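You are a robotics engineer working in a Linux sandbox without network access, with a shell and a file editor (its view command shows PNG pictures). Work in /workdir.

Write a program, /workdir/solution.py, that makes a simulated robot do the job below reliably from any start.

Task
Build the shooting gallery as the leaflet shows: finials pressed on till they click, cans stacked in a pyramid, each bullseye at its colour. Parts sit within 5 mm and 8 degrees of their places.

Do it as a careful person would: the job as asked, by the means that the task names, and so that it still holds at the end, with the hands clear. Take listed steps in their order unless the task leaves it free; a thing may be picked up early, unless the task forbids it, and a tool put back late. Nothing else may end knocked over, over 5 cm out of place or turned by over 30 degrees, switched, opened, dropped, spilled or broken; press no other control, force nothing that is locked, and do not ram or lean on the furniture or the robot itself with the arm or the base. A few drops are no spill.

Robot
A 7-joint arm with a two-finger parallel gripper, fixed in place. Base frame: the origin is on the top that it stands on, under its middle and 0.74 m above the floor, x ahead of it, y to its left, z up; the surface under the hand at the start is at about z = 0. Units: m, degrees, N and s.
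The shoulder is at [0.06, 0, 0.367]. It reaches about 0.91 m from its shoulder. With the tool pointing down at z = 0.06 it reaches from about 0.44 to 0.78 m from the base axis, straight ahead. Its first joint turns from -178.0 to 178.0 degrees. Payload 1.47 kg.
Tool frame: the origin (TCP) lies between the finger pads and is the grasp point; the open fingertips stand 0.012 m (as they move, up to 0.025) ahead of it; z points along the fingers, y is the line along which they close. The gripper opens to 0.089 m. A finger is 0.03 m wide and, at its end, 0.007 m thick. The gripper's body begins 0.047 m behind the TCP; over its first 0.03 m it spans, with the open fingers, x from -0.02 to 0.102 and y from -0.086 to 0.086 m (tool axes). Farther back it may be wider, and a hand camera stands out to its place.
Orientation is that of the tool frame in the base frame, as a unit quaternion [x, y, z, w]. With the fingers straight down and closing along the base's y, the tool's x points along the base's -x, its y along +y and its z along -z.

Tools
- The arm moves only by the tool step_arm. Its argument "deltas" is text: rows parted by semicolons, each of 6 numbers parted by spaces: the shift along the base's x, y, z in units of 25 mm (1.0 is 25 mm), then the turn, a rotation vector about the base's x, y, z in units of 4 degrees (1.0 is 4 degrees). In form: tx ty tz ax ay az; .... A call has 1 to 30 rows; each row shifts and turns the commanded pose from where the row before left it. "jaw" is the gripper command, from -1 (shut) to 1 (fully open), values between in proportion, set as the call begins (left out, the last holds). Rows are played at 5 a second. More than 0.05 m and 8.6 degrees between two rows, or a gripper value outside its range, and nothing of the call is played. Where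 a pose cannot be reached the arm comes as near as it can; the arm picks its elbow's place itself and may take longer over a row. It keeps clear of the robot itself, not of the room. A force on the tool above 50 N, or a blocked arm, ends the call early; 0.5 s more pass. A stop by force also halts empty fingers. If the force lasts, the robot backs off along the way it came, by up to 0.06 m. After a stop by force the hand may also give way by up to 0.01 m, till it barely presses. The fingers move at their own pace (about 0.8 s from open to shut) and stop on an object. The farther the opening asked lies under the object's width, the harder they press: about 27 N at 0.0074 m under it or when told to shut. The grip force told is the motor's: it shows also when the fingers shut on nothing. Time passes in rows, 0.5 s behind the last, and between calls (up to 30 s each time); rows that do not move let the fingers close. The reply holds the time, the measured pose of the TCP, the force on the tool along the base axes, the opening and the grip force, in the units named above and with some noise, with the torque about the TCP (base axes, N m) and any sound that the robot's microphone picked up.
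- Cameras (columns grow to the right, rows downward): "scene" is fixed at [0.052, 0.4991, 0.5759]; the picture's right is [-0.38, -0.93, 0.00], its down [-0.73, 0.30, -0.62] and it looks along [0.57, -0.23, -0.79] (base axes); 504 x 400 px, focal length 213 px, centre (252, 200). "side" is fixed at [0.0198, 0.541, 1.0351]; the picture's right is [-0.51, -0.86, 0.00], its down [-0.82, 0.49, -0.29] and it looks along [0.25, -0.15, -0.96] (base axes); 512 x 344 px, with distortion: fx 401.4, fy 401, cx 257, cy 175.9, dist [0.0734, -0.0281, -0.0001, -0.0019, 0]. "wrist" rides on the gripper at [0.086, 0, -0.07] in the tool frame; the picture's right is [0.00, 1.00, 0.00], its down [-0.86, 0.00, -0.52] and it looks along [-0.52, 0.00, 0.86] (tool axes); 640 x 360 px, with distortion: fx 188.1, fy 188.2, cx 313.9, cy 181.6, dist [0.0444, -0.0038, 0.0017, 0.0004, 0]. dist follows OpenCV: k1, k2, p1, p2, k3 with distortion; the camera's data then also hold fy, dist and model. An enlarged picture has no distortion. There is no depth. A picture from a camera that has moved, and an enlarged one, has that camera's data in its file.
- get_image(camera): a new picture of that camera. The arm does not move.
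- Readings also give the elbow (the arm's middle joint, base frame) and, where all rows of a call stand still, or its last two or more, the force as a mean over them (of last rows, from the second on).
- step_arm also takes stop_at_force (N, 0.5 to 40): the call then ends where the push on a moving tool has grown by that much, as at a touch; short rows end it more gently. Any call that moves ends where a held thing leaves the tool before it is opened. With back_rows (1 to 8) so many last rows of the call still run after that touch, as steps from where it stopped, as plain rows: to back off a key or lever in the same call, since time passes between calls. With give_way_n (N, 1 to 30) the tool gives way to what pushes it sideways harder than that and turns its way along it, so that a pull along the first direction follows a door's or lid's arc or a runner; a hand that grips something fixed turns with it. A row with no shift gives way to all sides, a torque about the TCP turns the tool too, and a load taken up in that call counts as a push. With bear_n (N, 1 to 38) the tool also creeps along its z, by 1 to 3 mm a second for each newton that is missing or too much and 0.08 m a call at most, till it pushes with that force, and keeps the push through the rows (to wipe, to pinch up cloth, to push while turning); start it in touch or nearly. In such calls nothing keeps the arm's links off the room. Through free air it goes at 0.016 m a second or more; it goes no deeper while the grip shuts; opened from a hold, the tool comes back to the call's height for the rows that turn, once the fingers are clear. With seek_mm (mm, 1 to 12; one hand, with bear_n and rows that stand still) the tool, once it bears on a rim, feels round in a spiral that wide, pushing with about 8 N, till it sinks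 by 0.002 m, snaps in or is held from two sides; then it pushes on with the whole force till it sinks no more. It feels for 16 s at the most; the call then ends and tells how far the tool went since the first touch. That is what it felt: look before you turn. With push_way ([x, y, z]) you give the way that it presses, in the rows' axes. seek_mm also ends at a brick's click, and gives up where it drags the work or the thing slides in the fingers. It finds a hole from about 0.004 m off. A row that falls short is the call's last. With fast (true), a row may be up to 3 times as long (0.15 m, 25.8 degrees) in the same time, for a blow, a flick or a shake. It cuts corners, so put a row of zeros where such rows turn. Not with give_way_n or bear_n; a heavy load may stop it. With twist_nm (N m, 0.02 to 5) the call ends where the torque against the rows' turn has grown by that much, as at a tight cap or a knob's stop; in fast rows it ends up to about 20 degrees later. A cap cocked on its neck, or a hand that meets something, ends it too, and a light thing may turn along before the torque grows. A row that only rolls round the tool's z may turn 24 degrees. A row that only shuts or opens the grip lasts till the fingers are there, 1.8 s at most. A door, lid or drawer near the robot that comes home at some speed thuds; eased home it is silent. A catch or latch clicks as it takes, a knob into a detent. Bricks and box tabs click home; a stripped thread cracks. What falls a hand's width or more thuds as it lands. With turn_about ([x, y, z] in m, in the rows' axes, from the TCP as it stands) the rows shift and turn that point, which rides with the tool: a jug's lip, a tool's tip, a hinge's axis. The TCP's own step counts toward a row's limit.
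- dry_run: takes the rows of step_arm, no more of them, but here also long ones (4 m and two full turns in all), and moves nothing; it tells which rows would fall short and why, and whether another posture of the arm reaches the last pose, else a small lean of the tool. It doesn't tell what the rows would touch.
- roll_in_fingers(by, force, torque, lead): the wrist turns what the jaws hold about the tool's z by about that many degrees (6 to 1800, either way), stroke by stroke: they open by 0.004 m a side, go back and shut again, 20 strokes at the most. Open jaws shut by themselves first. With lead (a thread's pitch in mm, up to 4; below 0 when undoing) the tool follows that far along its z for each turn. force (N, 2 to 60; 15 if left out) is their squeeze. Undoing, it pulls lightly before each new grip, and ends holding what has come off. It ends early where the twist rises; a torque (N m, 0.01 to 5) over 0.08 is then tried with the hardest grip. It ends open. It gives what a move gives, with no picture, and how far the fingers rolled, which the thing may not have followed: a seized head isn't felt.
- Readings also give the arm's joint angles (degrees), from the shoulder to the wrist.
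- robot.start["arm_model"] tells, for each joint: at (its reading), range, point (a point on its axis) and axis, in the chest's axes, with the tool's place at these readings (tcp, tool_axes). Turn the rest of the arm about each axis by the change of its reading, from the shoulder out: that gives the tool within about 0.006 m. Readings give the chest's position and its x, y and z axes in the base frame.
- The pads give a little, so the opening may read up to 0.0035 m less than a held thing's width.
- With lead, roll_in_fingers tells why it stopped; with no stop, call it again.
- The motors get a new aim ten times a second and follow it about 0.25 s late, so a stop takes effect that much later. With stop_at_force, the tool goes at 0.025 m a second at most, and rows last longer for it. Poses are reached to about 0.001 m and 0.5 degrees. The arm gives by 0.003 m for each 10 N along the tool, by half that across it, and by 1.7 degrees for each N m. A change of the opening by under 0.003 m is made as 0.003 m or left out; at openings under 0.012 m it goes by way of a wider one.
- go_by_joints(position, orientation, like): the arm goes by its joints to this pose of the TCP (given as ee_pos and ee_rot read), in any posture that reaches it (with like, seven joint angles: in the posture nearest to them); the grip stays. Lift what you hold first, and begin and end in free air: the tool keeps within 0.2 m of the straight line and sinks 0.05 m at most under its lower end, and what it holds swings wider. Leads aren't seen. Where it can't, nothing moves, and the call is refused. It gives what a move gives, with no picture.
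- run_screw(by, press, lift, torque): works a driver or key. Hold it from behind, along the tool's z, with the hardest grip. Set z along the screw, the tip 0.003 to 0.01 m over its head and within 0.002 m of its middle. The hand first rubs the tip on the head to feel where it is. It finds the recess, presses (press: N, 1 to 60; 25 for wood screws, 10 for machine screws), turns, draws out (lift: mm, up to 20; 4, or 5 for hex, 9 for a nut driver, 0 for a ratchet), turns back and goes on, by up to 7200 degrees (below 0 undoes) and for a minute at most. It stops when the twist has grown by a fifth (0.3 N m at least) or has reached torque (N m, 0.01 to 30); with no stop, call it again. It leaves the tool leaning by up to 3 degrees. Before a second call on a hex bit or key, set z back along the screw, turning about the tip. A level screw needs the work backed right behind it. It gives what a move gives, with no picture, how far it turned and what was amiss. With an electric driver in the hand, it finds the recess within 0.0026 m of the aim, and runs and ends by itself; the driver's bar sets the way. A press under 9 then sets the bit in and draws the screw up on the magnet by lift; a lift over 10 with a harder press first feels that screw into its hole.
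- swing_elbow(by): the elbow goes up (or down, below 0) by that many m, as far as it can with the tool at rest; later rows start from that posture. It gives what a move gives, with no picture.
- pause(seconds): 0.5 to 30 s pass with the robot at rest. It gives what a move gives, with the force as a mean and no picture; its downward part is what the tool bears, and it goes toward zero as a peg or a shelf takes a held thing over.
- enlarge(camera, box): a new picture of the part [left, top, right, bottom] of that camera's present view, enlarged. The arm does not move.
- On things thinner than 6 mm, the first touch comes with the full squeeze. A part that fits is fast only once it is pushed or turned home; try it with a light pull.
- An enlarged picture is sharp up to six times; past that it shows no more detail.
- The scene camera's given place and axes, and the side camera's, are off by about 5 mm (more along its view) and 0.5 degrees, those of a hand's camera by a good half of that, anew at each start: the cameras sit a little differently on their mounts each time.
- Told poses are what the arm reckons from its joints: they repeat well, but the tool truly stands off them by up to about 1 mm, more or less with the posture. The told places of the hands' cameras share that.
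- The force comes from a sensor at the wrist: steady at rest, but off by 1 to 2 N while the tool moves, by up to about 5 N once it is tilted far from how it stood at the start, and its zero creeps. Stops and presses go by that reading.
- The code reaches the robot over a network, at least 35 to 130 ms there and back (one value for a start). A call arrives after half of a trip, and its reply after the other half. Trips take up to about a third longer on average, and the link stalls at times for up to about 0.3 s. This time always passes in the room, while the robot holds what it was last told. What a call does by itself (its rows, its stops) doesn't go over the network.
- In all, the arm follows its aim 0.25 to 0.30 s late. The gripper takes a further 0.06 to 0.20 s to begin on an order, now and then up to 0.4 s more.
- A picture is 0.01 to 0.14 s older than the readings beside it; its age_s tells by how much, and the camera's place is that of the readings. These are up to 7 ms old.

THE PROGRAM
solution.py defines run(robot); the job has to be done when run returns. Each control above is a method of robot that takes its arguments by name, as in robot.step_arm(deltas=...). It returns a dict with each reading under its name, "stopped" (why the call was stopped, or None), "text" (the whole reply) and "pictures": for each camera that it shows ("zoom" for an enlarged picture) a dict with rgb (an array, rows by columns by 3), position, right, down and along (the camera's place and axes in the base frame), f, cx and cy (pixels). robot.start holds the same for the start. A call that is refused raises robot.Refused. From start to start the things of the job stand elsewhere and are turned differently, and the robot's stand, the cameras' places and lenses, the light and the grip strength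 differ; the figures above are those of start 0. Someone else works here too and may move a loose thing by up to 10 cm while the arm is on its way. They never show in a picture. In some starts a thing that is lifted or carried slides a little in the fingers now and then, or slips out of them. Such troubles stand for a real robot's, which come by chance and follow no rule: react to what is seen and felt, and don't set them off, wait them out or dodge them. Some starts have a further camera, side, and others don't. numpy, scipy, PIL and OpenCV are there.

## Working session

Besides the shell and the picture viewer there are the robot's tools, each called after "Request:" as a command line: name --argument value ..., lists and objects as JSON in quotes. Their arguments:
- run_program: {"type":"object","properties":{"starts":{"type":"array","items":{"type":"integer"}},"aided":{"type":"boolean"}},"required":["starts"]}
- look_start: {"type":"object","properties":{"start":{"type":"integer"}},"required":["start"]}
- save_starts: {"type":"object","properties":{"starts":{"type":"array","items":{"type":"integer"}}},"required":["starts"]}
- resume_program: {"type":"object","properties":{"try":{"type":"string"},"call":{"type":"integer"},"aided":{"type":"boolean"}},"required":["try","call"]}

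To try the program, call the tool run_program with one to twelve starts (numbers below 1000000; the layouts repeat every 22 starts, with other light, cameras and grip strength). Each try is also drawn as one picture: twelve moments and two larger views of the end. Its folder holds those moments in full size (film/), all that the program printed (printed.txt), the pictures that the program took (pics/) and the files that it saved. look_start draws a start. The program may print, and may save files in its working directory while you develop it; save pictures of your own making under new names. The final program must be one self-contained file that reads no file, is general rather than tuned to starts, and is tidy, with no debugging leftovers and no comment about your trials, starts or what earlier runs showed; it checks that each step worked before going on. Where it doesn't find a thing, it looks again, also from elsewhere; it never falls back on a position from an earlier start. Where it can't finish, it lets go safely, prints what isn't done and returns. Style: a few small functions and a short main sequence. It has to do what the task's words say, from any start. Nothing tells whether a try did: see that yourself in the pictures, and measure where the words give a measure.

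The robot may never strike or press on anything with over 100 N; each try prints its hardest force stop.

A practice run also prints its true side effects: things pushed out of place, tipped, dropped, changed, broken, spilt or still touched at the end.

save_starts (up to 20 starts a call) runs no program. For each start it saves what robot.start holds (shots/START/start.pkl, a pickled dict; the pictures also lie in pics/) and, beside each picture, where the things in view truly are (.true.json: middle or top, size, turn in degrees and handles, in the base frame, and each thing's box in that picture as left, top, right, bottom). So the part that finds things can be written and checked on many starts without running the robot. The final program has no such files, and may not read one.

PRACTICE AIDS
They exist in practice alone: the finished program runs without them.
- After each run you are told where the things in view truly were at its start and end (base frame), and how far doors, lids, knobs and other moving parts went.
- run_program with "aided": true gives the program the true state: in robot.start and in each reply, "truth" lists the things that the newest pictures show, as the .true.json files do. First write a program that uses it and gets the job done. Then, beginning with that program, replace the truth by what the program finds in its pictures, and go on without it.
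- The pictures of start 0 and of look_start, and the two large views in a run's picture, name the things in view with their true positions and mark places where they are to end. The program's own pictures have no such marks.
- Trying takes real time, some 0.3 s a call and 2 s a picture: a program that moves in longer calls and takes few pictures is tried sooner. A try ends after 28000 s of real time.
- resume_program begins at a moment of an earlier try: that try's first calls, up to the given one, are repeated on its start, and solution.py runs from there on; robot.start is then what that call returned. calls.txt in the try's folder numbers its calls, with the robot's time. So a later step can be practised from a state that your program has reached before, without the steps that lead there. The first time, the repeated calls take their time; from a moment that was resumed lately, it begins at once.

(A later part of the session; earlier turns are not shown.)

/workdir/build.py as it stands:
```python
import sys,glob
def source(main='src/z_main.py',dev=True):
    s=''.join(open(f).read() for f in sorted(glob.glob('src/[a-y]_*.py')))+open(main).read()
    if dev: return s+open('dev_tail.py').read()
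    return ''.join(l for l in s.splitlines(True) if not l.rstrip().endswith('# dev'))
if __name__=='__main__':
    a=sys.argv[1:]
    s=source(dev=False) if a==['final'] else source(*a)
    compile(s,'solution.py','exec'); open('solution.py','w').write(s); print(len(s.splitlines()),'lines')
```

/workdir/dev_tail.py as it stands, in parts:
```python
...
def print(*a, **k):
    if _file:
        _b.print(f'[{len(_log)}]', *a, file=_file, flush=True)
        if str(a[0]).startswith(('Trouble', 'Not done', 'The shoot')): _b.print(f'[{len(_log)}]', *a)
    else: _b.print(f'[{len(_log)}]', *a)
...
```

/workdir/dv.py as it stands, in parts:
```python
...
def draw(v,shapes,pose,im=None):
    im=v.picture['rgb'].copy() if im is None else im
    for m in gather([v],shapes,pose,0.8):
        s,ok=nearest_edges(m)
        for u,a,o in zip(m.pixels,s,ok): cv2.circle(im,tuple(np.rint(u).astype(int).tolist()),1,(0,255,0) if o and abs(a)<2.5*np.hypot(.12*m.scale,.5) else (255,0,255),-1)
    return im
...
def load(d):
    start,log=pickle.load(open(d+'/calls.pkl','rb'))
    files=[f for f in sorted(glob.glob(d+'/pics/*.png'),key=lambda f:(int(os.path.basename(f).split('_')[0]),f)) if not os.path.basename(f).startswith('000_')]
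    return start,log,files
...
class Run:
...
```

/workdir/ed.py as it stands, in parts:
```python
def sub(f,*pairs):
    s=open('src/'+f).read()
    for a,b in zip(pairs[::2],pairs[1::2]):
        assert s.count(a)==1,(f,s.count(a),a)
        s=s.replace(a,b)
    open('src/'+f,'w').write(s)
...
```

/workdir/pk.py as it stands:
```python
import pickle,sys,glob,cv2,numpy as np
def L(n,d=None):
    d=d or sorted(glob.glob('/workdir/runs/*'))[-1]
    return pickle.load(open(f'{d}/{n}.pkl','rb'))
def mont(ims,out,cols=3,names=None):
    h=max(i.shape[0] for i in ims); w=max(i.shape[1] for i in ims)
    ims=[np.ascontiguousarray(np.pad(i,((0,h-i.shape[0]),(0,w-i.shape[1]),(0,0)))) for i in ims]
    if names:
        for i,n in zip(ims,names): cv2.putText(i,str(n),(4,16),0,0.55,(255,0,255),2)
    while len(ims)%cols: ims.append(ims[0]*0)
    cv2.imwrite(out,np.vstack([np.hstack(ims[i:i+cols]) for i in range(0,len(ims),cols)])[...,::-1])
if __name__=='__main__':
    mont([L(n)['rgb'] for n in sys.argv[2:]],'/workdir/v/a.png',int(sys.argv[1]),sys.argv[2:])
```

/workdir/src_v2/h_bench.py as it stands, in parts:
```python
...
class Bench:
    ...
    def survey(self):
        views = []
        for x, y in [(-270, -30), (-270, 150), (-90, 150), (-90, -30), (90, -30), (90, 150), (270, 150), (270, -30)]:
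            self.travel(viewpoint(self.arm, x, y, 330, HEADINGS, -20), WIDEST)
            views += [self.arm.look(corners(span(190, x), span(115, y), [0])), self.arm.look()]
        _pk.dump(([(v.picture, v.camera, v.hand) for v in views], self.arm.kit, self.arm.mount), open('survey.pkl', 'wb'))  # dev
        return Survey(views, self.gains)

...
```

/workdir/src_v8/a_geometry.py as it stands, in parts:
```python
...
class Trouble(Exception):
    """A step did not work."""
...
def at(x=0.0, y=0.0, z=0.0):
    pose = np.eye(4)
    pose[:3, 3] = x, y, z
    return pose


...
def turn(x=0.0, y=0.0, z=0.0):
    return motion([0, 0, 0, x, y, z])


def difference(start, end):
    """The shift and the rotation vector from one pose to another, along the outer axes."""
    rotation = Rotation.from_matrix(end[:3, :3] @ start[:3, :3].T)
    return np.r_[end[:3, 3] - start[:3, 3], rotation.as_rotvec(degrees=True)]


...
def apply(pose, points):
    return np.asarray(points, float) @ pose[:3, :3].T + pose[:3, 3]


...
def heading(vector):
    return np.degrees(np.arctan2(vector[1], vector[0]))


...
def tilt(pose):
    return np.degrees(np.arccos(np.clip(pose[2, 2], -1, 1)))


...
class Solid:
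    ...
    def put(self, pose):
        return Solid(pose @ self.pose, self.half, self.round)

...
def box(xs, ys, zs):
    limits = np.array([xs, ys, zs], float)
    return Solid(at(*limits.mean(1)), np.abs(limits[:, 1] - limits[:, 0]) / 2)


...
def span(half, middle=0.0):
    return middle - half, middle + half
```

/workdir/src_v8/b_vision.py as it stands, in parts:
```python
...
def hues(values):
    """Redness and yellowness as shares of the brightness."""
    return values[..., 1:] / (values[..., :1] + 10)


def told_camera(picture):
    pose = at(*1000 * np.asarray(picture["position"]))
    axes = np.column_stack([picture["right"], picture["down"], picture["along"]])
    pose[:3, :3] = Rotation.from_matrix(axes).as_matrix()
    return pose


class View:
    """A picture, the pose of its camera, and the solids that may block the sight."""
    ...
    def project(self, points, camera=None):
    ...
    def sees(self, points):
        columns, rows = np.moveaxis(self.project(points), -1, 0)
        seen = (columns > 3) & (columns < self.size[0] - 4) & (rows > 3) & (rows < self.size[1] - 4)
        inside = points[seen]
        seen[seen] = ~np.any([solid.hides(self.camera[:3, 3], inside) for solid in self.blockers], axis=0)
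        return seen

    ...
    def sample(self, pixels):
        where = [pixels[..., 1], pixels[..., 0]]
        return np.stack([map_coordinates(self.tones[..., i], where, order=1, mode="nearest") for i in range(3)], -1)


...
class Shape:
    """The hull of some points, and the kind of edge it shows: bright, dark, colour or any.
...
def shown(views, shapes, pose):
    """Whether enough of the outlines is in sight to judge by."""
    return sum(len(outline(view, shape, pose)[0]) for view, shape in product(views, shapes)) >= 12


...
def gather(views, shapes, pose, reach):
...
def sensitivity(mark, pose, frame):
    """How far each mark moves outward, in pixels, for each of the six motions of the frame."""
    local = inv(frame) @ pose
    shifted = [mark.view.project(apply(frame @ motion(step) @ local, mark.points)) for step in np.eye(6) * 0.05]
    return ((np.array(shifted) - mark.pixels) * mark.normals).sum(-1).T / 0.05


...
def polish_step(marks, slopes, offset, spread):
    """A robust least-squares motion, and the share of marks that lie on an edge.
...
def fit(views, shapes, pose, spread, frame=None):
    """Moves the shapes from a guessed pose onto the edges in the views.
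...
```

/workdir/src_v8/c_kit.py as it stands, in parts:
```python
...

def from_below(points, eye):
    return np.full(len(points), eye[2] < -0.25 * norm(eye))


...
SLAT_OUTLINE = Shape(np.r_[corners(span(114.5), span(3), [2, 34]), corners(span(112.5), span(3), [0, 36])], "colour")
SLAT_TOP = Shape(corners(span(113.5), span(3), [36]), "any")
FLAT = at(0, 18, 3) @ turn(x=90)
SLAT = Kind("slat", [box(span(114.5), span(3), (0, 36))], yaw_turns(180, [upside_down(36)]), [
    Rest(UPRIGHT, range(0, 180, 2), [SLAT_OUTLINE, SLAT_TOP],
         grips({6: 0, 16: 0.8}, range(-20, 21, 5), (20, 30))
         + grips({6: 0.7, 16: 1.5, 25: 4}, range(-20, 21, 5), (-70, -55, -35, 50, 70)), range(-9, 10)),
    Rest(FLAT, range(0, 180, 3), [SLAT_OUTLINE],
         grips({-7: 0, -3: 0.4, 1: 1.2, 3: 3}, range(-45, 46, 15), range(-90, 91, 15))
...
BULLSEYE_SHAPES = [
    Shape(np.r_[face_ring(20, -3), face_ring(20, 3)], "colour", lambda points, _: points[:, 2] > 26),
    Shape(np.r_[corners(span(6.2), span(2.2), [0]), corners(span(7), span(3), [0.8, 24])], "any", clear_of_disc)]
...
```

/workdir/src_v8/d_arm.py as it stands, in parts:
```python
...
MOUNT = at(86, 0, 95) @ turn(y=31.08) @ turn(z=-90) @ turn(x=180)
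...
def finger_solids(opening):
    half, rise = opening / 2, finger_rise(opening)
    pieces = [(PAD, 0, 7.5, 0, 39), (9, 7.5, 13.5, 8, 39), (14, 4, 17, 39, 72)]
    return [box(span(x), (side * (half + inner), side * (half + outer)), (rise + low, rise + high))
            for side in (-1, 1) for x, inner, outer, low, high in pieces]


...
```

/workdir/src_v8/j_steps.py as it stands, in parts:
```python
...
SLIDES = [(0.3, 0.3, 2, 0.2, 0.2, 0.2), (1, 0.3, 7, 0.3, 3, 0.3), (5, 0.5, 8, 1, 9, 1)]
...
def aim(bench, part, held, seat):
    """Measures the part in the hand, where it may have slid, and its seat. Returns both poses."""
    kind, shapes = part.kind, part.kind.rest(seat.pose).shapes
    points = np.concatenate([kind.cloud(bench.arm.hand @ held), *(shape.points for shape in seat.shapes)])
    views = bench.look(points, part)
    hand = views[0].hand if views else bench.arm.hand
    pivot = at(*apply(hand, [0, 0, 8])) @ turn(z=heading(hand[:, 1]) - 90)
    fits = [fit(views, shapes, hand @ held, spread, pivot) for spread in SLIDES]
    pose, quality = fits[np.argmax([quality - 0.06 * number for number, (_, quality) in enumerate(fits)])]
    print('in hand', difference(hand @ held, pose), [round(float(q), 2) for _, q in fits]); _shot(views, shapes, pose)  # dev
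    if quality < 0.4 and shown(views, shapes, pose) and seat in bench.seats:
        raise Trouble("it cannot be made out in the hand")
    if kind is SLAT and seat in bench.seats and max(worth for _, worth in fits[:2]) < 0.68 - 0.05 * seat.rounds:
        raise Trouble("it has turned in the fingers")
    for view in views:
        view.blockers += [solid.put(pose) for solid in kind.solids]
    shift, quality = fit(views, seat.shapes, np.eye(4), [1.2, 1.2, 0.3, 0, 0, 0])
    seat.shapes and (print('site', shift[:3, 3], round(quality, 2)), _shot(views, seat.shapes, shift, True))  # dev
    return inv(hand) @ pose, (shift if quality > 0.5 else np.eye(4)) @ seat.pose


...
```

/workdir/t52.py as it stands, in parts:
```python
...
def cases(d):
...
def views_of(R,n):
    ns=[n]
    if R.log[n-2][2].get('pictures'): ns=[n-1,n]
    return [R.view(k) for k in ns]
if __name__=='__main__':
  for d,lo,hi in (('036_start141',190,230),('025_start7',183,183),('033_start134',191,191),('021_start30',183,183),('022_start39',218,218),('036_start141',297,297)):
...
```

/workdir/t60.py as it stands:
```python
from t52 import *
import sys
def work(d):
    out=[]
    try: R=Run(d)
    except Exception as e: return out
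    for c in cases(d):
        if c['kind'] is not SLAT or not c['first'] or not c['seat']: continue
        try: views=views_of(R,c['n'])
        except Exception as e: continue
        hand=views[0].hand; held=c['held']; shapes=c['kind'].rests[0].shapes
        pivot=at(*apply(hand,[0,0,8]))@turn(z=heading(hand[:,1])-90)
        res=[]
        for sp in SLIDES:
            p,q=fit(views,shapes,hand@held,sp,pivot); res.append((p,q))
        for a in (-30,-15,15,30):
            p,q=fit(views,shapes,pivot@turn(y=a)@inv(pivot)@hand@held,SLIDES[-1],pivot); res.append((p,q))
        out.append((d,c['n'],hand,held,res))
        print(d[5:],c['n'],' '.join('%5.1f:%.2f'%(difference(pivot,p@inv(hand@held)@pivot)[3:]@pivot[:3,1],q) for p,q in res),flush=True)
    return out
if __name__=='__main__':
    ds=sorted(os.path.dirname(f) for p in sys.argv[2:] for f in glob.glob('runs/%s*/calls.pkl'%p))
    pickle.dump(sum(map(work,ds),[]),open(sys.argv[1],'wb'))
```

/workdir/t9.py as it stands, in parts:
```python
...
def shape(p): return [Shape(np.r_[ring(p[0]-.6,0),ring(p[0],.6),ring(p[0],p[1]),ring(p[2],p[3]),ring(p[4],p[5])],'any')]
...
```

```bash
cd /workdir && ls runs/042_start159 | grep -v jpg; sed -n '/def route/,/def travel/p;/def go(/,/def travel/p' src/h_bench.py | head -90; grep -n "def " src/h_bench.py
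```

```text
calls.pkl
calls.txt
film
film.png
log.txt
pics
printed.txt
s0098.pkl
solution.py
survey.pkl
    def route(self, end, load):
        """Legs that lead up, across and down, no higher than is needed to pass everything."""
        arm, routes = self.arm, []
        start, solids = arm.hand, self.solids(load[0] if load else None, but=())
        points, radii = hand_cloud(round(arm.opening))
        if load:
            cloud = load[0].kind.cloud(load[1])
            points, radii = np.r_[points, cloud], np.r_[radii, np.zeros(len(cloud))]

        def gap(poses, drift=0):
            return min(min(clearance(apply(pose, points), solids, radii), arm.forearm_gap(pose, solids, drift))
                       for pose in poses)

        for aside, rise in product(((0, 0), (0, 55), (-20, 0), (20, 0), (0, 20), (0, -20)), range(0, 260, 15)):
            height, out = max(start[2, 3], end[2, 3]) + rise, at(*aside) @ start
            tops = [at(z=height - pose[2, 3]) @ pose for pose in (out, end)]
            if max(map(tilt, tops)) > 25 and norm(difference(start, end)) > 40:
                tops[1:1] = map(levelled, tops)
            stops = [start, out, *map(arm.within_reach, tops), end]
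            legs = [arm.between(a, b, 15) for a, b in zip(stops, stops[1:])]
            legs[2:-1] = [[arm.within_reach(pose) for leg in legs[2:-1] for pose in leg]]
            across = gap(legs[2], 80)
            worst = min(across, gap(legs[0] + legs[1] + legs[3])) if across > -3 else across
            routes.append((min(across / 10, worst, 1) - (norm(aside) + rise) / 5000, worst, legs))
            if across >= 10 and worst >= 1:
                break
        _, worst, legs = max(routes, key=lambda route: route[0])
        print('travel', '%d/%d' % aside if any(aside) else 0, rise, round(_, 2), round(worst, 1), end[:3, 3])  # dev
        if worst < -3:
            raise NoRoom("there is no free way for the hand")
        return [[*leg[::-2][::-1], leg[-1]] for leg in legs]

    def go(self, end, load):
    def go(self, end, load):
        out, up, across, down = self.route(end, load)
        out, up, across, down = self.route(end, load)
        poses = out + up
        poses = out + up
        for stage in np.array_split(across, len(across) // 14 + 1):
        for stage in np.array_split(across, len(across) // 14 + 1):
            must(self.arm.follow([*poses, *stage]))
            must(self.arm.follow([*poses, *stage]))
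            self.arm.raise_elbow()
            self.arm.raise_elbow()
            poses = []
            poses = []
        must(self.arm.follow(down))
        must(self.arm.follow(down))


    def travel(self, end, opening=None, load=None):
    def travel(self, end, opening=None, load=None):
11:    def __init__(self, arm, board_view):
17:    def solids(self, without=None, but=GROUND):
22:    def next_seat(self):
25:    def loose(self, kind, colour):
29:    def free_slots(self, kind):
32:    def guided(self, part):
37:    def untried(self, picks):
40:    def strays(self):
44:    def route(self, end, load):
53:        def gap(poses, drift=0):
76:    def go(self, end, load):
85:    def travel(self, end, opening=None, load=None):
100:    def look(self, points, without=None):
114:    def look_down(self, x, y, points):
122:    def inspect(self, survey, kind, colour, poses):
142:    def room_for(self, kind, pose):
147:    def accept(self, kind, colour, fits, least):
161:    def missing(self, kind, colour):
166:    def find(self, survey, kind, colour, earlier, inspections):
195:    def take_stock(self):
```

View /workdir/runs/042_start159/film.png

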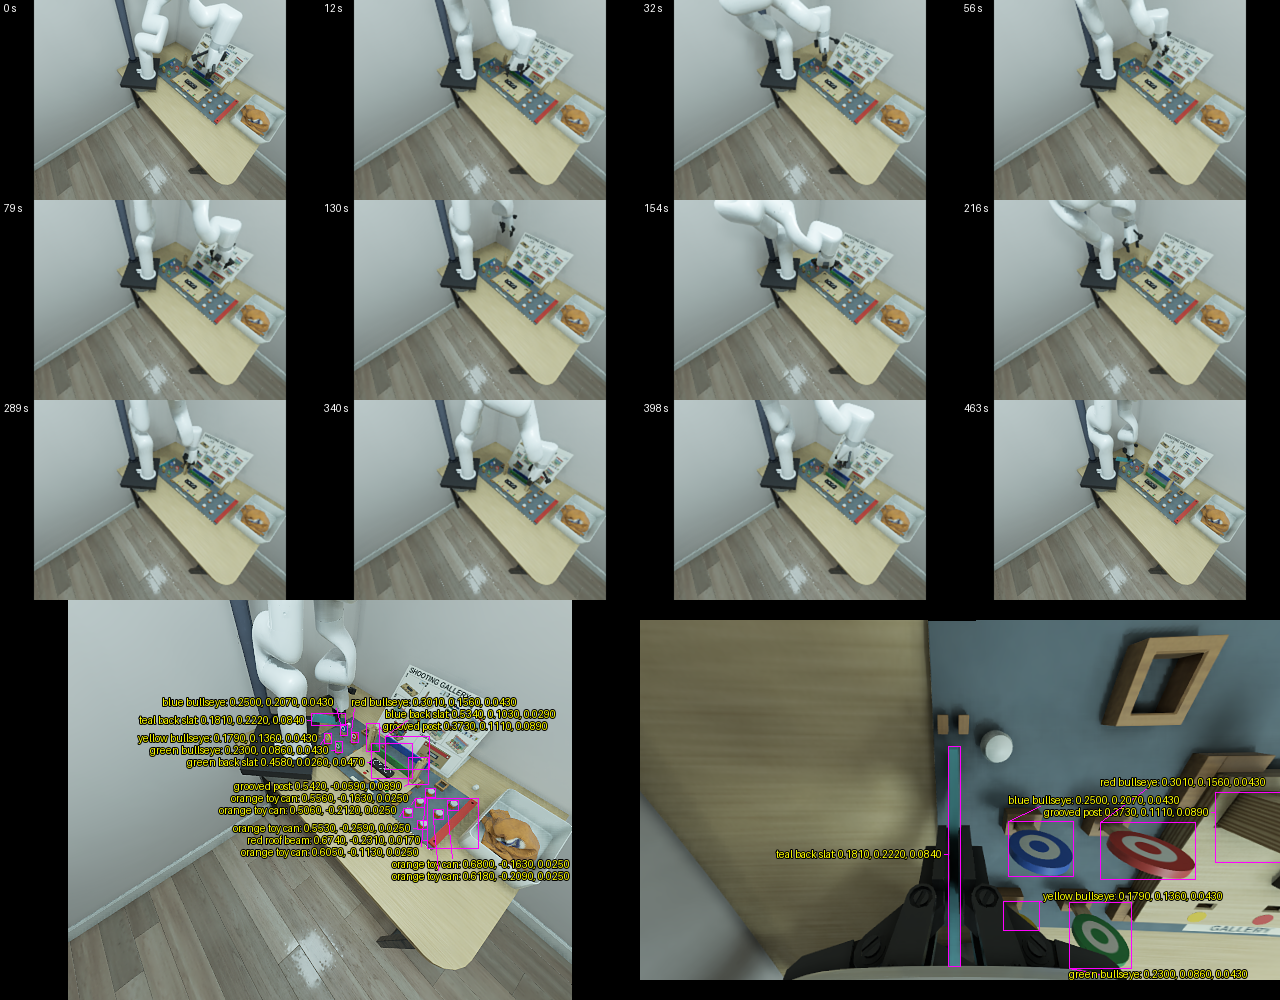

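```bash
cd /workdir && ls runs/042_start159/pics | head -12 | tr '\n' ' '; cat > t61.py <<'EOF'
from t52 import *
import sys
def work(d):
    R=Run(d)
    for c in cases(d):
        if c['kind'] is not SLAT or not c['first'] or not c['seat']: continue
        views=views_of(R,c['n'])
        hand=views[0].hand; held=c['held']; shapes=c['kind'].rests[0].shapes
        pivot=at(*apply(hand,[0,0,8]))@turn(z=heading(hand[:,1])-90)
        fits=[fit(views,shapes,hand@held,sp,pivot) for sp in SLIDES]
        pose, quality = fits[np.argmax([quality - 0.06 * number for number, (_, quality) in enumerate(fits)])]
        side=np.sign((pose[:3,0]@hand[:3,0]))
        far=[Shape(s.points,s.edge,lambda p,eye:side*p[:,0]>70) for s in shapes]
        m=gather(views,far,pose,0.8); n=sum(len(k.points) for k in m)
        sl=[sensitivity(k,pose,pose) for k in m]
        qf=polish_step(m,sl,np.zeros(6),np.full(6,1e-3))[1] if n else -1
        # colour along the top face
        xs=np.arange(40,150,5.); pts=apply(pose,np.c_[side*xs,0*xs,0*xs+36]); prof=[]
        for p in pts:
            v=next((v for v in views if v.sees(p[None])[0]),None)
            prof.append(hues(v.sample(v.project(p[None])))[0] if v else np.full(2,np.nan))
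        prof=np.array(prof); ref=np.nanmedian(prof[:5],0); dist=norm(prof-ref,axis=1)/norm(ref)
        print(d[5:],c['n'],'%.2f'%quality,'tight %.2f'%max(q for _,q in fits[:2]),'far %.2f (%d)'%(qf,n),np.round(difference(pivot,pose@inv(hand@held)@pivot)[3:]@pivot[:3,1]),''.join('?' if np.isnan(x) else '#' if x<0.35 else '.' for x in dist),flush=True)
if __name__=='__main__':
    for d in sorted(os.path.dirname(f) for p in sys.argv[1:] for f in glob.glob('runs/%s*/calls.pkl'%p)):
        try: work(d)
        except Exception as e: print(d,repr(e))
EOF
(OMP_NUM_THREADS=1 timeout 200 python3 t61.py 042 039 036 > v/p1.txt 2>&1 &) ; OMP_NUM_THREADS=1 timeout 200 python3 t61.py 038 033 > v/p2.txt 2>&1; sleep 3; cat v/p1.txt v/p2.txt
```

```text
002_wrist.json 002_wrist.png 003_scene.json 003_scene.png 004_side.json 004_side.png 007_scene.json 007_scene.png 009_wrist.json 009_wrist.png 013_zoom.json 013_zoom.png 036_start141 132 0.75 tight 0.76 far 0.98 (82) -0.0 ###############.??????
036_start141 164 0.79 tight 0.79 far 0.90 (91) -0.0 ###############.??????
036_start141 192 0.54 tight 0.54 far 0.57 (106) 0.0 ..#.........###.??????
036_start141 297 0.85 tight 0.85 far 0.94 (100) -0.0 ###############.??????
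036_start143 427 0.77 tight 0.80 far 0.97 (74) 0.0 ###############.??????
036_start143 458 0.66 tight 0.66 far 1.00 (1) 0.0 ####??????????????????
036_start143 489 0.78 tight 0.78 far 0.85 (103) -0.0 ###############.??????
039_start0 134 0.90 tight 0.90 far 0.95 (100) -6.0 ###############.??????
039_start0 167 0.91 tight 0.91 far -1.00 (0) -11.0 ######????????????????
039_start0 205 0.88 tight 0.49 far 0.90 (160) -20.0 .#####..........##????
039_start0 274 0.93 tight 0.93 far 0.93 (121) -0.0 ################??????
039_start2 139 0.90 tight 0.90 far 0.98 (84) -0.0 ###############.??????
039_start2 171 0.89 tight 0.57 far 0.86 (142) -20.0 #################?????
039_start2 245 0.89 tight 0.89 far 0.97 (94) -0.0 ################??????
039_start2 277 0.95 tight 0.73 far 0.97 (143) -16.0 #######.......#.#.????
039_start5 409 0.86 tight 0.86 far 0.96 (102) -7.0 ###############.??????
039_start5 447 0.81 tight 0.63 far 0.87 (147) -20.0 ################.?????
039_start5 578 0.77 tight 0.78 far 0.97 (98) -0.0 ################??????
039_start5 613 0.81 tight 0.81 far 0.94 (141) -10.0 .##############.??????
039_start8 132 0.86 tight 0.86 far 0.91 (112) -15.0 ###############???????
039_start8 241 0.81 tight 0.83 far 0.94 (78) -0.0 ################??????
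039_start8 279 0.84 tight 0.84 far -1.00 (0) -5.0 #?????????????????????
039_start8 314 0.89 tight 0.89 far 0.95 (129) -5.0 ################??????
runs/042_start159 KeyError('wrist')
033_start127 129 0.85 tight 0.87 far 0.93 (86) 0.0 ###############.??????
033_start127 159 0.87 tight 0.87 far 0.95 (77) -0.0 ###############.??????
033_start127 187 0.92 tight 0.92 far 0.96 (111) 0.0 ###############.??????
033_start128 134 0.90 tight 0.90 far 0.95 (87) 0.0 ###############.??????
033_start128 164 0.86 tight 0.86 far 0.96 (85) 0.0 ###############.??????
033_start128 196 0.92 tight 0.92 far 0.96 (109) -0.0 ###############.??????
033_start129 138 0.81 tight 0.81 far 0.98 (85) 0.0 ###############.??????
033_start129 167 0.84 tight 0.85 far 0.97 (103) -0.0 ###############.??????
033_start129 197 0.88 tight 0.88 far 0.96 (111) -0.0 ###############.??????
033_start130 122 0.87 tight 0.87 far 1.00 (88) 0.0 ###############.??????
033_start130 153 0.83 tight 0.83 far 0.99 (78) -0.0 ###############.??????
033_start130 181 0.89 tight 0.91 far 0.94 (115) 0.0 ###############.??????
033_start131 171 0.92 tight 0.92 far 0.98 (88) 0.0 ###############.??????
033_start131 200 0.89 tight 0.90 far -1.00 (0) 0.0 #####?????????????????
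033_start131 229 0.94 tight 0.94 far 0.96 (112) 0.0 ###############.??????
033_start132 126 0.87 tight 0.87 far 0.92 (87) 0.0 ###############.??????
033_start132 159 0.88 tight 0.88 far -1.00 (0) 0.0 ######????????????????
033_start132 188 0.90 tight 0.90 far 0.94 (111) -0.0 ###############.??????
033_start133 135 0.92 tight 0.92 far 0.95 (84) -0.0 ################??????
033_start133 165 0.87 tight 0.88 far 0.99 (74) -0.0 ###############.??????
033_start133 193 0.92 tight 0.92 far 0.95 (107) 0.0 ################??????
033_start134 129 0.91 tight 0.91 far 0.98 (88) 0.0 ###############.??????
033_start134 159 0.89 tight 0.89 far 0.99 (88) 0.0 ###############.??????
033_start134 191 0.75 tight 0.47 far 0.87 (144) -15.0 ...#..............????
038_start10 130 0.90 tight 0.90 far 0.98 (88) 0.0 ###############.??????
038_start10 160 0.87 tight 0.87 far 0.99 (88) 0.0 ###############.??????
038_start10 314 0.97 tight 0.97 far 1.00 (90) -0.0 #############?????????
038_start13 158 0.92 tight 0.92 far 0.98 (88) 0.0 ###############.??????
038_start13 189 0.92 tight 0.92 far 1.00 (88) 0.0 ###############.??????
038_start13 219 0.95 tight 0.95 far 0.96 (111) -0.0 ###############.??????
038_start134 132 0.90 tight 0.90 far 0.99 (88) 0.0 ###############.??????
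038_start134 165 0.91 tight 0.91 far 0.97 (98) -0.0 ################??????
038_start134 194 0.92 tight 0.92 far 0.96 (111) 0.0 ###############.??????
038_start141 138 0.76 tight 0.77 far 0.98 (82) -0.0 ###############.??????
038_start141 166 0.77 tight 0.77 far 0.96 (91) -0.0 ################??????
038_start141 195 0.85 tight 0.85 far 0.96 (101) -0.0 ###############.??????
038_start30 131 0.86 tight 0.88 far 0.96 (84) -0.0 ################??????
038_start30 160 0.88 tight 0.88 far -1.00 (0) 0.0 ######????????????????
038_start30 192 0.88 tight 0.88 far 0.95 (107) -0.0 ################??????
038_start7 135 0.84 tight 0.84 far 0.96 (84) 0.0 ###############.??????
038_start7 165 0.89 tight 0.89 far -1.00 (0) 0.0 ####??????????????????
038_start7 1032 0.94 tight 0.94 far 1.00 (72) 0.0 #############?????????
038_start7 1062 0.89 tight 0.89 far 0.92 (107) 0.0 ###############.??????
```

```bash
cd /workdir && python3 - <<'EOF'
import pickle,numpy as np,cv2
d='runs/042_start159'
st,log=pickle.load(open(d+'/calls.pkl','rb'))
p=dict(log[0][2]['pictures']['wrist']); p['rgb']=np.zeros((360,640,3),np.uint8)
print(st.keys())
st=dict(st,pictures={'wrist':p})
pickle.dump((st,log),open(d+'/calls.pkl','wb'))
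EOF
python3 t61.py 042; python3 t60.py cache/p3.pkl 042
(OMP_NUM_THREADS=1 timeout 280 python3 t61.py 036 034 032 031 030 029 > v/p1.txt 2>&1 &) ; OMP_NUM_THREADS=1 timeout 280 python3 t61.py 028 027 026 025 024 023 022 021 > v/p2.txt 2>&1; sleep 15; cat v/p1.txt v/p2.txt | wc -l;  cat v/p1.txt v/p2.txt | awk '($7<0.88 && $7>=0) || $5<0.7 || NF<8'
```

```text
dict_keys(['stopped', 'text', 't', 'ee_pos', 'ee_rot', 'wrist_force', 'torque', 'opening', 'finger_force', 'joint angles', 'elbow', "joints allow a turn about the tool's z of", 'chest position', 'chest axes', 'pictures', 'arm_model'])
042_start159 189 0.87 tight 0.88 far 0.97 (88) -0.0 ###############.??????
042_start159 219 0.71 tight 0.71 far 0.49 (92) -0.0 ##########......??????
042_start159 189  -0.1:0.87  -1.1:0.88  -1.4:0.89  -1.8:0.89  -1.7:0.89  -1.3:0.89  -1.2:0.88
042_start159 219  -0.0:0.63  -0.3:0.71  -0.5:0.72 -15.8:0.63  -0.7:0.72   6.0:0.64   7.1:0.67
247
029_start110 209 0.89 tight 0.89 far 0.50 (4) 0.0 #######???????????????
030_start110 162 0.91 tight 0.91 far 0.50 (4) 0.0 #######???????????????
036_start141 192 0.54 tight 0.54 far 0.57 (106) 0.0 ..#.........###.??????
036_start143 458 0.66 tight 0.66 far 1.00 (1) 0.0 ####??????????????????
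036_start143 489 0.78 tight 0.78 far 0.85 (103) -0.0 ###############.??????
021_start30 183 0.53 tight 0.58 far 0.43 (107) -0.0 ..##...#........??????
runs/021_start36 FileNotFoundError(2, 'No such file or directory')
025_start7 183 0.89 tight 0.63 far 0.92 (106) -21.0 ###############..?????
028_start97 167 0.80 tight 0.80 far 0.83 (96) -0.0 ###############.??????
028_start97 195 0.73 tight 0.73 far 0.73 (106) -0.0 ###############.??????
```

```bash
cd /workdir && cat > t62.py <<'EOF'
from dv import *
_,kit,mount=pickle.load(open('runs/042_start159/survey.pkl','rb'))
d='runs/041_start159'
def view(n):
    p=json.load(open(d+'/pics/%03d_zoom.json'%n)); p['rgb']=np.ascontiguousarray(cv2.imread(d+'/pics/%03d_zoom.png'%n)[...,::-1])
    hand=inv(kit)@told_camera(p)@inv(MOUNT)
    palm = box((-20, 27), span(48), (70, 165))
    return View(p,hand@mount,hand,[s.put(hand) for s in (*finger_solids(7),palm)])
ims=[]
v=view(926); held=inv(v.hand)@at(30,-52,3+45)
if (v.hand@held)[:3,0]@v.hand[:3,0]<0: held=held@turn(z=180)
print(difference(np.eye(4),inv(held)))
for n in (926,933,941,949):
    v=view(n); hand=v.hand
    pivot=at(*apply(hand,[0,0,8]))@turn(z=heading(hand[:,1])-90)
    res=[fit([v],BULLSEYE_SHAPES,hand@held,sp,pivot) for sp in SLIDES]
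    res+=[fit([v],BULLSEYE_SHAPES,pivot@turn(y=a)@inv(pivot)@hand@held,SLIDES[-1],pivot) for a in (-40,-20,20,40)]
    print(n,hand[:3,3],tilt(hand))
    for p,q in res: print('    ',difference(pivot,p@inv(hand@held)@pivot).round(1),round(q,2),p[:3,3].round(1),sum(len(m.points) for m in gather([v],BULLSEYE_SHAPES,p,.8)))
    ims.append(draw(v,BULLSEYE_SHAPES,max(res,key=lambda r:r[1])[0])[...,::-1])
cv2.imwrite('v/a.png',np.vstack([np.hstack(ims[:2]),np.hstack(ims[2:])]))
EOF
python3 t62.py
```

```text
[ 0.77  0.18 44.68 -0.14 10.26 -0.11]
926 [ 30.77 -51.82  92.68] 10.258273208290486
     [-0.1  0.2 -0.5 -0.2  0.  -0. ] 0.69 [ 29.9 -52.   47.5] 112
     [-0.5  0.2 -0.9 -0.4  0.4  0.1] 0.75 [ 29.2 -52.2  47.1] 111
     [ 1.7  0.3  2.6 -0.9 -5.   0.3] 0.74 [ 36.3 -52.5  50.7] 117
     [ -3.6   0.3   0.2  -0.5 -34.3   0.4] 0.77 [ 56.4 -52.1  56. ] 122
     [  0.1   0.   -4.1  -0.8 -16.4   0.8] 0.74 [ 45.1 -52.6  45.4] 117
     [ 2.   0.3 -2.3 -0.4 18.5  0. ] 0.68 [ 15.4 -52.1  49.1] 96
     [ 4.4  0.3 -4.6 -0.5 38.   0. ] 0.72 [  2.5 -52.2  55.9] 86
933 [ 32.65 -50.78  91.24] 9.163198882141957
     [-0.1  0.1 -0.3 -0.2  0.   0. ] 0.61 [ 32.7 -50.6  46.3] 116
     [-0.3  0.1 -0.5 -0.3 -0.1  0.1] 0.65 [ 32.5 -50.8  46.1] 115
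     [-1.2  0.2 -0.5 -0.8 -4.1  0.5] 0.74 [ 35.3 -51.1  46.1] 117
     [ -4.    0.2  -0.   -0.2 -29.4   0.2] 0.67 [ 54.7 -50.5  52.7] 123
     [  1.2   0.2  -2.8  -0.2 -23.9   0.3] 0.57 [ 55.4 -50.5  47.8] 121
     [ 2.4  0.3 -1.7  0.3 18.2 -0.6] 0.67 [ 18.8 -49.9  47.9] 99
     [ 0.3  0.1 -6.7 -0.6 39.  -0.7] 0.66 [  0.1 -50.7  52.3] 86
941 [ 31.68 -53.03  91.37] 9.2895449879853
     [-0.1  0.1  0.  -0.2  0.  -0. ] 0.63 [ 31.6 -53.1  46.7] 115
     [-0.5  0.1 -0.3 -0.3  0.2  0. ] 0.68 [ 31.  -53.2  46.4] 115
     [-1.8  0.2 -0.4 -0.7 -5.5  0.7] 0.73 [ 34.9 -53.5  46.4] 116
     [ -3.    0.1   0.8  -0.5 -28.6   0.7] 0.72 [ 54.1 -53.2  53.3] 125
     [  0.6   0.1  -0.8  -0.6 -19.4   0.7] 0.7 [ 49.9 -53.4  48.4] 119
     [ 2.3  0.3 -1.5  0.6 18.4 -1. ] 0.69 [ 17.4 -52.   48.3] 99
     [ 4.7  0.3 -3.8 -0.1 38.4 -0.3] 0.69 [  4.  -52.8  55.1] 88
949 [ 31.61 -53.24  91.64] 9.393301993407785
     [-0.1  0.   0.2 -0.1  0.  -0. ] 0.62 [ 31.4 -53.   47.2] 114
     [-0.4  0.1 -0.  -0.2  0.1 -0. ] 0.63 [ 31.  -53.1  46.9] 114
     [ 0.4  0.1  1.8 -0.6 -4.2  0.7] 0.62 [ 35.8 -53.4  48.8] 118
     [ -3.6   0.1  -0.6  -0.  -38.1   0.2] 0.61 [ 60.6 -52.9  56.7] 124
     [  0.8   0.1  -2.   -0.6 -17.7   0.6] 0.68 [ 48.4 -53.4  47. ] 116
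     [ 2.3  0.2 -1.4  0.5 19.2 -0.7] 0.64 [ 16.7 -52.2  48.9] 97
     [ 6.5  0.2 -1.6  0.4 38.1  0.2] 0.66 [  5.9 -52.6  57.4] 90
```

View /workdir/v/a.png

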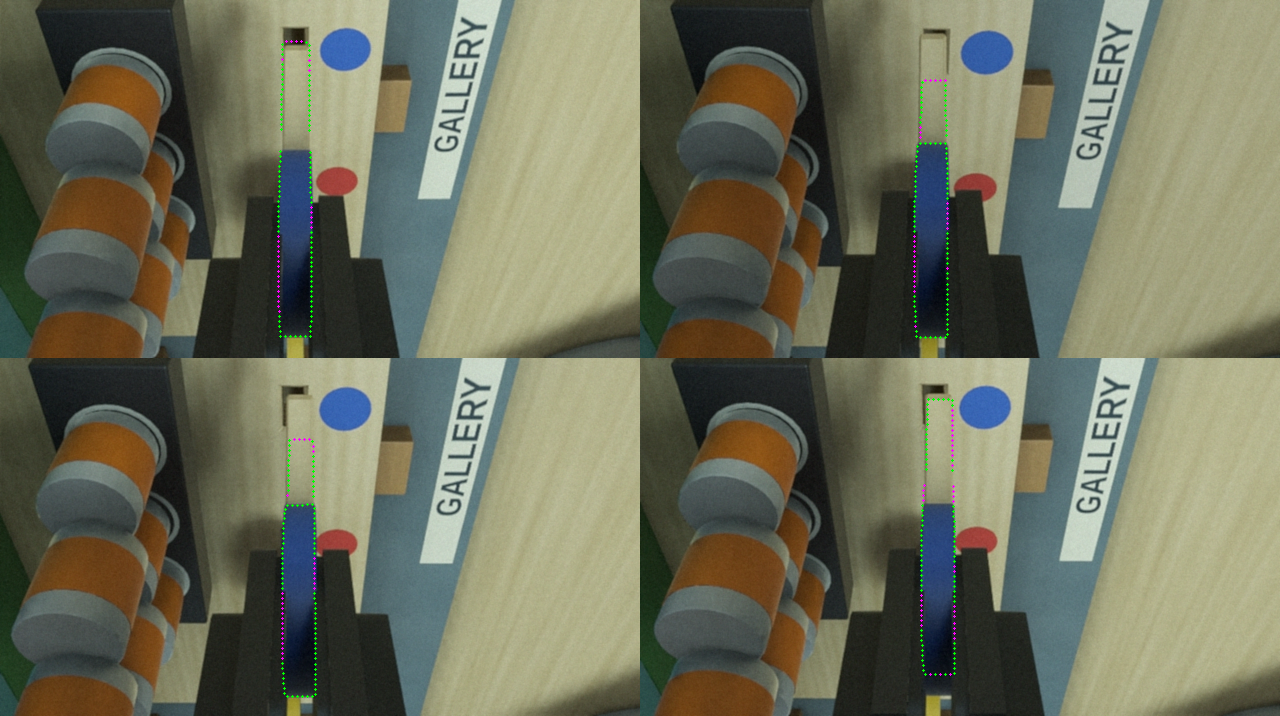

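```bash
cd /workdir && python3 - <<'EOF'
from ed import *
sub('src/c_kit.py','''def from_below(points, eye):''','''def near_end(points, eye):
    return points[:, 0] * np.sign(eye[0]) > 70


def from_below(points, eye):''',
'''FLAT = at(0, 18, 3) @ turn(x=90)''','''SLAT_END = [Shape(shape.points, shape.edge, near_end) for shape in (SLAT_OUTLINE, SLAT_TOP)]
FLAT = at(0, 18, 3) @ turn(x=90)''')
sub('src/j_steps.py','''    if kind is SLAT and seat in bench.seats and max(worth for _, worth in fits[:2]) < 0.68 - 0.05 * seat.rounds:
        raise Trouble("it has turned in the fingers")
''','''    if kind is SLAT and seat in bench.seats:
        end = fit(views, SLAT_END, pose, np.zeros(6))[1] if shown(views, SLAT_END, pose) else 1
        print('end', round(end, 2))  # dev
        if min(end, max(worth for _, worth in fits[:2])) < 0.68 - 0.05 * seat.rounds:
            raise Trouble("it has turned in the fingers")
''')
EOF
cat > t63.py <<'EOF'
from t52 import *
import sys
def work(d):
    R=Run(d)
    for c in cases(d):
        if c['kind'] is not SLAT or not c['first'] or not c['seat']: continue
        views=views_of(R,c['n'])
        hand=views[0].hand; held=c['held']; shapes=c['kind'].rests[0].shapes
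        pivot=at(*apply(hand,[0,0,8]))@turn(z=heading(hand[:,1])-90)
        fits=[fit(views,shapes,hand@held,sp,pivot) for sp in SLIDES]
        pose, quality = fits[np.argmax([quality - 0.06 * number for number, (_, quality) in enumerate(fits)])]
        end = fit(views, SLAT_END, pose, np.zeros(6))[1] if shown(views, SLAT_END, pose) else 1
        print(d[5:],c['n'],'%.2f'%quality,'tight %.2f'%max(q for _,q in fits[:2]),'end %.2f'%end,sum(len(m.points) for m in gather(views,SLAT_END,pose,.8)),flush=True)
for d in sorted(os.path.dirname(f) for p in sys.argv[1:] for f in glob.glob('runs/%s*/calls.pkl'%p)):
    try: work(d)
    except Exception as e: print(d,repr(e))
EOF
(OMP_NUM_THREADS=1 timeout 400 python3 t63.py 042 039 038 036 034 033 032 031 030 029 > v/p1.txt 2>&1 &) ; OMP_NUM_THREADS=1 timeout 400 python3 t63.py 028 027 026 025 024 023 022 021 020 019 018 > v/p2.txt 2>&1; sleep 25; cat v/p1.txt v/p2.txt | wc -l;  cat v/p1.txt v/p2.txt | awk '$7<0.86 || $5<0.7 || NF<8 || ($8>=12 && $8<50 && $7<0.9)'
```

```text
127
runs/029_start103 NameError("name 'SLAT_END' is not defined")
runs/029_start104 NameError("name 'SLAT_END' is not defined")
runs/029_start105 NameError("name 'SLAT_END' is not defined")
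runs/029_start106 NameError("name 'SLAT_END' is not defined")
runs/029_start107 NameError("name 'SLAT_END' is not defined")
runs/029_start108 NameError("name 'SLAT_END' is not defined")
runs/029_start109 NameError("name 'SLAT_END' is not defined")
runs/029_start110 NameError("name 'SLAT_END' is not defined")
runs/030_start110 NameError("name 'SLAT_END' is not defined")
runs/030_start111 NameError("name 'SLAT_END' is not defined")
runs/030_start112 NameError("name 'SLAT_END' is not defined")
runs/030_start113 NameError("name 'SLAT_END' is not defined")
runs/030_start114 NameError("name 'SLAT_END' is not defined")
runs/030_start115 NameError("name 'SLAT_END' is not defined")
runs/030_start116 NameError("name 'SLAT_END' is not defined")
runs/030_start117 NameError("name 'SLAT_END' is not defined")
runs/031_start118 NameError("name 'SLAT_END' is not defined")
runs/031_start119 NameError("name 'SLAT_END' is not defined")
runs/031_start120 NameError("name 'SLAT_END' is not defined")
runs/031_start122 NameError("name 'SLAT_END' is not defined")
runs/031_start123 NameError("name 'SLAT_END' is not defined")
runs/031_start124 NameError("name 'SLAT_END' is not defined")
runs/031_start125 NameError("name 'SLAT_END' is not defined")
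runs/031_start126 NameError("name 'SLAT_END' is not defined")
runs/032_start124 NameError("name 'SLAT_END' is not defined")
runs/032_start3 NameError("name 'SLAT_END' is not defined")
runs/032_start9 NameError("name 'SLAT_END' is not defined")
runs/033_start127 NameError("name 'SLAT_END' is not defined")
runs/033_start128 NameError("name 'SLAT_END' is not defined")
runs/033_start129 NameError("name 'SLAT_END' is not defined")
runs/033_start130 NameError("name 'SLAT_END' is not defined")
runs/033_start131 NameError("name 'SLAT_END' is not defined")
runs/033_start132 NameError("name 'SLAT_END' is not defined")
runs/033_start133 NameError("name 'SLAT_END' is not defined")
runs/033_start134 NameError("name 'SLAT_END' is not defined")
runs/036_start141 NameError("name 'SLAT_END' is not defined")
runs/036_start143 NameError("name 'SLAT_END' is not defined")
runs/038_start10 NameError("name 'SLAT_END' is not defined")
runs/038_start13 NameError("name 'SLAT_END' is not defined")
runs/038_start134 NameError("name 'SLAT_END' is not defined")
runs/038_start141 NameError("name 'SLAT_END' is not defined")
runs/038_start30 NameError("name 'SLAT_END' is not defined")
runs/038_start7 NameError("name 'SLAT_END' is not defined")
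runs/039_start0 NameError("name 'SLAT_END' is not defined")
runs/039_start2 NameError("name 'SLAT_END' is not defined")
runs/039_start5 NameError("name 'SLAT_END' is not defined")
runs/039_start8 NameError("name 'SLAT_END' is not defined")
runs/042_start159 NameError("name 'SLAT_END' is not defined")
runs/018_start1 NameError("name 'SLAT_END' is not defined")
runs/018_start10 NameError("name 'SLAT_END' is not defined")
runs/018_start13 NameError("name 'SLAT_END' is not defined")
runs/018_start14 NameError("name 'SLAT_END' is not defined")
runs/018_start15 NameError("name 'SLAT_END' is not defined")
runs/018_start16 NameError("name 'SLAT_END' is not defined")
runs/018_start19 NameError("name 'SLAT_END' is not defined")
runs/018_start4 NameError("name 'SLAT_END' is not defined")
runs/019_start0 NameError("name 'SLAT_END' is not defined")
runs/019_start15 NameError("name 'SLAT_END' is not defined")
runs/019_start2 NameError("name 'SLAT_END' is not defined")
runs/019_start5 NameError("name 'SLAT_END' is not defined")
runs/019_start9 NameError("name 'SLAT_END' is not defined")
runs/020_start22 NameError("name 'SLAT_END' is not defined")
runs/020_start23 NameError("name 'SLAT_END' is not defined")
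runs/020_start24 NameError("name 'SLAT_END' is not defined")
runs/020_start25 NameError("name 'SLAT_END' is not defined")
runs/020_start26 NameError("name 'SLAT_END' is not defined")
runs/020_start27 NameError("name 'SLAT_END' is not defined")
runs/020_start28 NameError("name 'SLAT_END' is not defined")
runs/020_start29 NameError("name 'SLAT_END' is not defined")
runs/021_start30 NameError("name 'SLAT_END' is not defined")
runs/021_start31 NameError("name 'SLAT_END' is not defined")
runs/021_start32 NameError("name 'SLAT_END' is not defined")
runs/021_start33 NameError("name 'SLAT_END' is not defined")
runs/021_start34 NameError("name 'SLAT_END' is not defined")
runs/021_start35 NameError("name 'SLAT_END' is not defined")
runs/021_start36 FileNotFoundError(2, 'No such file or directory')
runs/021_start37 NameError("name 'SLAT_END' is not defined")
runs/022_start20 NameError("name 'SLAT_END' is not defined")
runs/022_start21 NameError("name 'SLAT_END' is not defined")
runs/022_start33 NameError("name 'SLAT_END' is not defined")
runs/022_start36 NameError("name 'SLAT_END' is not defined")
runs/022_start39 NameError("name 'SLAT_END' is not defined")
runs/022_start40 NameError("name 'SLAT_END' is not defined")
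runs/022_start48 NameError("name 'SLAT_END' is not defined")
runs/022_start55 NameError("name 'SLAT_END' is not defined")
runs/023_start12 NameError("name 'SLAT_END' is not defined")
runs/023_start16 NameError("name 'SLAT_END' is not defined")
runs/023_start18 NameError("name 'SLAT_END' is not defined")
runs/023_start6 NameError("name 'SLAT_END' is not defined")
runs/023_start7 NameError("name 'SLAT_END' is not defined")
runs/024_start12 NameError("name 'SLAT_END' is not defined")
runs/024_start14 NameError("name 'SLAT_END' is not defined")
runs/024_start16 NameError("name 'SLAT_END' is not defined")
runs/024_start18 NameError("name 'SLAT_END' is not defined")
runs/024_start3 NameError("name 'SLAT_END' is not defined")
runs/024_start6 NameError("name 'SLAT_END' is not defined")
runs/025_start1 NameError("name 'SLAT_END' is not defined")
runs/025_start10 NameError("name 'SLAT_END' is not defined")
runs/025_start12 NameError("name 'SLAT_END' is not defined")
runs/025_start15 NameError("name 'SLAT_END' is not defined")
runs/025_start16 NameError("name 'SLAT_END' is not defined")
runs/025_start18 NameError("name 'SLAT_END' is not defined")
runs/025_start7 NameError("name 'SLAT_END' is not defined")
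runs/026_start66 NameError("name 'SLAT_END' is not defined")
runs/026_start69 NameError("name 'SLAT_END' is not defined")
runs/026_start70 NameError("name 'SLAT_END' is not defined")
runs/026_start71 NameError("name 'SLAT_END' is not defined")
runs/026_start74 NameError("name 'SLAT_END' is not defined")
runs/026_start77 NameError("name 'SLAT_END' is not defined")
runs/026_start80 NameError("name 'SLAT_END' is not defined")
runs/026_start86 NameError("name 'SLAT_END' is not defined")
runs/027_start66 NameError("name 'SLAT_END' is not defined")
runs/027_start67 NameError("name 'SLAT_END' is not defined")
runs/027_start70 NameError("name 'SLAT_END' is not defined")
runs/027_start71 NameError("name 'SLAT_END' is not defined")
runs/027_start73 NameError("name 'SLAT_END' is not defined")
runs/027_start77 NameError("name 'SLAT_END' is not defined")
runs/027_start79 NameError("name 'SLAT_END' is not defined")
runs/027_start86 NameError("name 'SLAT_END' is not defined")
runs/028_start100 NameError("name 'SLAT_END' is not defined")
runs/028_start101 NameError("name 'SLAT_END' is not defined")
runs/028_start102 NameError("name 'SLAT_END' is not defined")
runs/028_start92 NameError("name 'SLAT_END' is not defined")
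runs/028_start93 NameError("name 'SLAT_END' is not defined")
runs/028_start96 NameError("name 'SLAT_END' is not defined")
runs/028_start97 NameError("name 'SLAT_END' is not defined")
runs/028_start99 NameError("name 'SLAT_END' is not defined")
Traceback (most recent call last):
  File "<stdin>", line 2, in <module>
  File "/workdir/ed.py", line 2, in sub
    s=open('src/'+f).read()
      ~~~~^^^^^^^^^^
FileNotFoundError: [Errno 2] No such file or directory: 'src/src/c_kit.py'
```

```bash
cd /workdir && python3 - <<'EOF' || exit 1
from ed import *
sub('c_kit.py','''def from_below(points, eye):''','''def near_end(points, eye):
    return points[:, 0] * np.sign(eye[0]) > 70


def from_below(points, eye):''',
'''FLAT = at(0, 18, 3) @ turn(x=90)''','''SLAT_END = [Shape(shape.points, shape.edge, near_end) for shape in (SLAT_OUTLINE, SLAT_TOP)]
FLAT = at(0, 18, 3) @ turn(x=90)''')
sub('j_steps.py','''    if kind is SLAT and seat in bench.seats and max(worth for _, worth in fits[:2]) < 0.68 - 0.05 * seat.rounds:
        raise Trouble("it has turned in the fingers")
''','''    if kind is SLAT and seat in bench.seats:
        end = fit(views, SLAT_END, pose, np.zeros(6))[1] if shown(views, SLAT_END, pose) else 1
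        print('end', round(end, 2))  # dev
        if min(end, max(worth for _, worth in fits[:2])) < 0.68 - 0.05 * seat.rounds:
            raise Trouble("it has turned in the fingers")
''')
EOF
diff -r src src_v8 | grep -c '^[<>]'
OMP_NUM_THREADS=1 timeout 400 python3 t63.py 042 039 038 036 034 033 032 031 030 029 > v/p1.txt 2>&1 & OMP_NUM_THREADS=1 timeout 400 python3 t63.py 028 027 026 025 024 023 022 021 020 019 018 > v/p2.txt 2>&1; wait; cat v/p1.txt v/p2.txt | wc -l;  cat v/p1.txt v/p2.txt | awk '$7<0.86 || $5<0.7 || NF<8 || ($8>=12 && $8<50 && $7<0.9)' | head -40
```

```text
12
363
033_start134 191 0.75 tight 0.47 end 0.87 144
036_start141 192 0.54 tight 0.54 end 0.57 106
036_start143 458 0.66 tight 0.66 end 1.00 1
036_start143 489 0.78 tight 0.78 end 0.85 103
039_start0 205 0.88 tight 0.49 end 0.90 160
039_start2 171 0.89 tight 0.57 end 0.86 142
039_start5 447 0.81 tight 0.63 end 0.87 147
042_start159 219 0.71 tight 0.71 end 0.49 92
021_start30 183 0.53 tight 0.58 end 0.43 107
runs/021_start36 FileNotFoundError(2, 'No such file or directory')
025_start7 183 0.89 tight 0.63 end 0.92 106
028_start97 167 0.80 tight 0.80 end 0.83 96
028_start97 195 0.73 tight 0.73 end 0.73 106
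```

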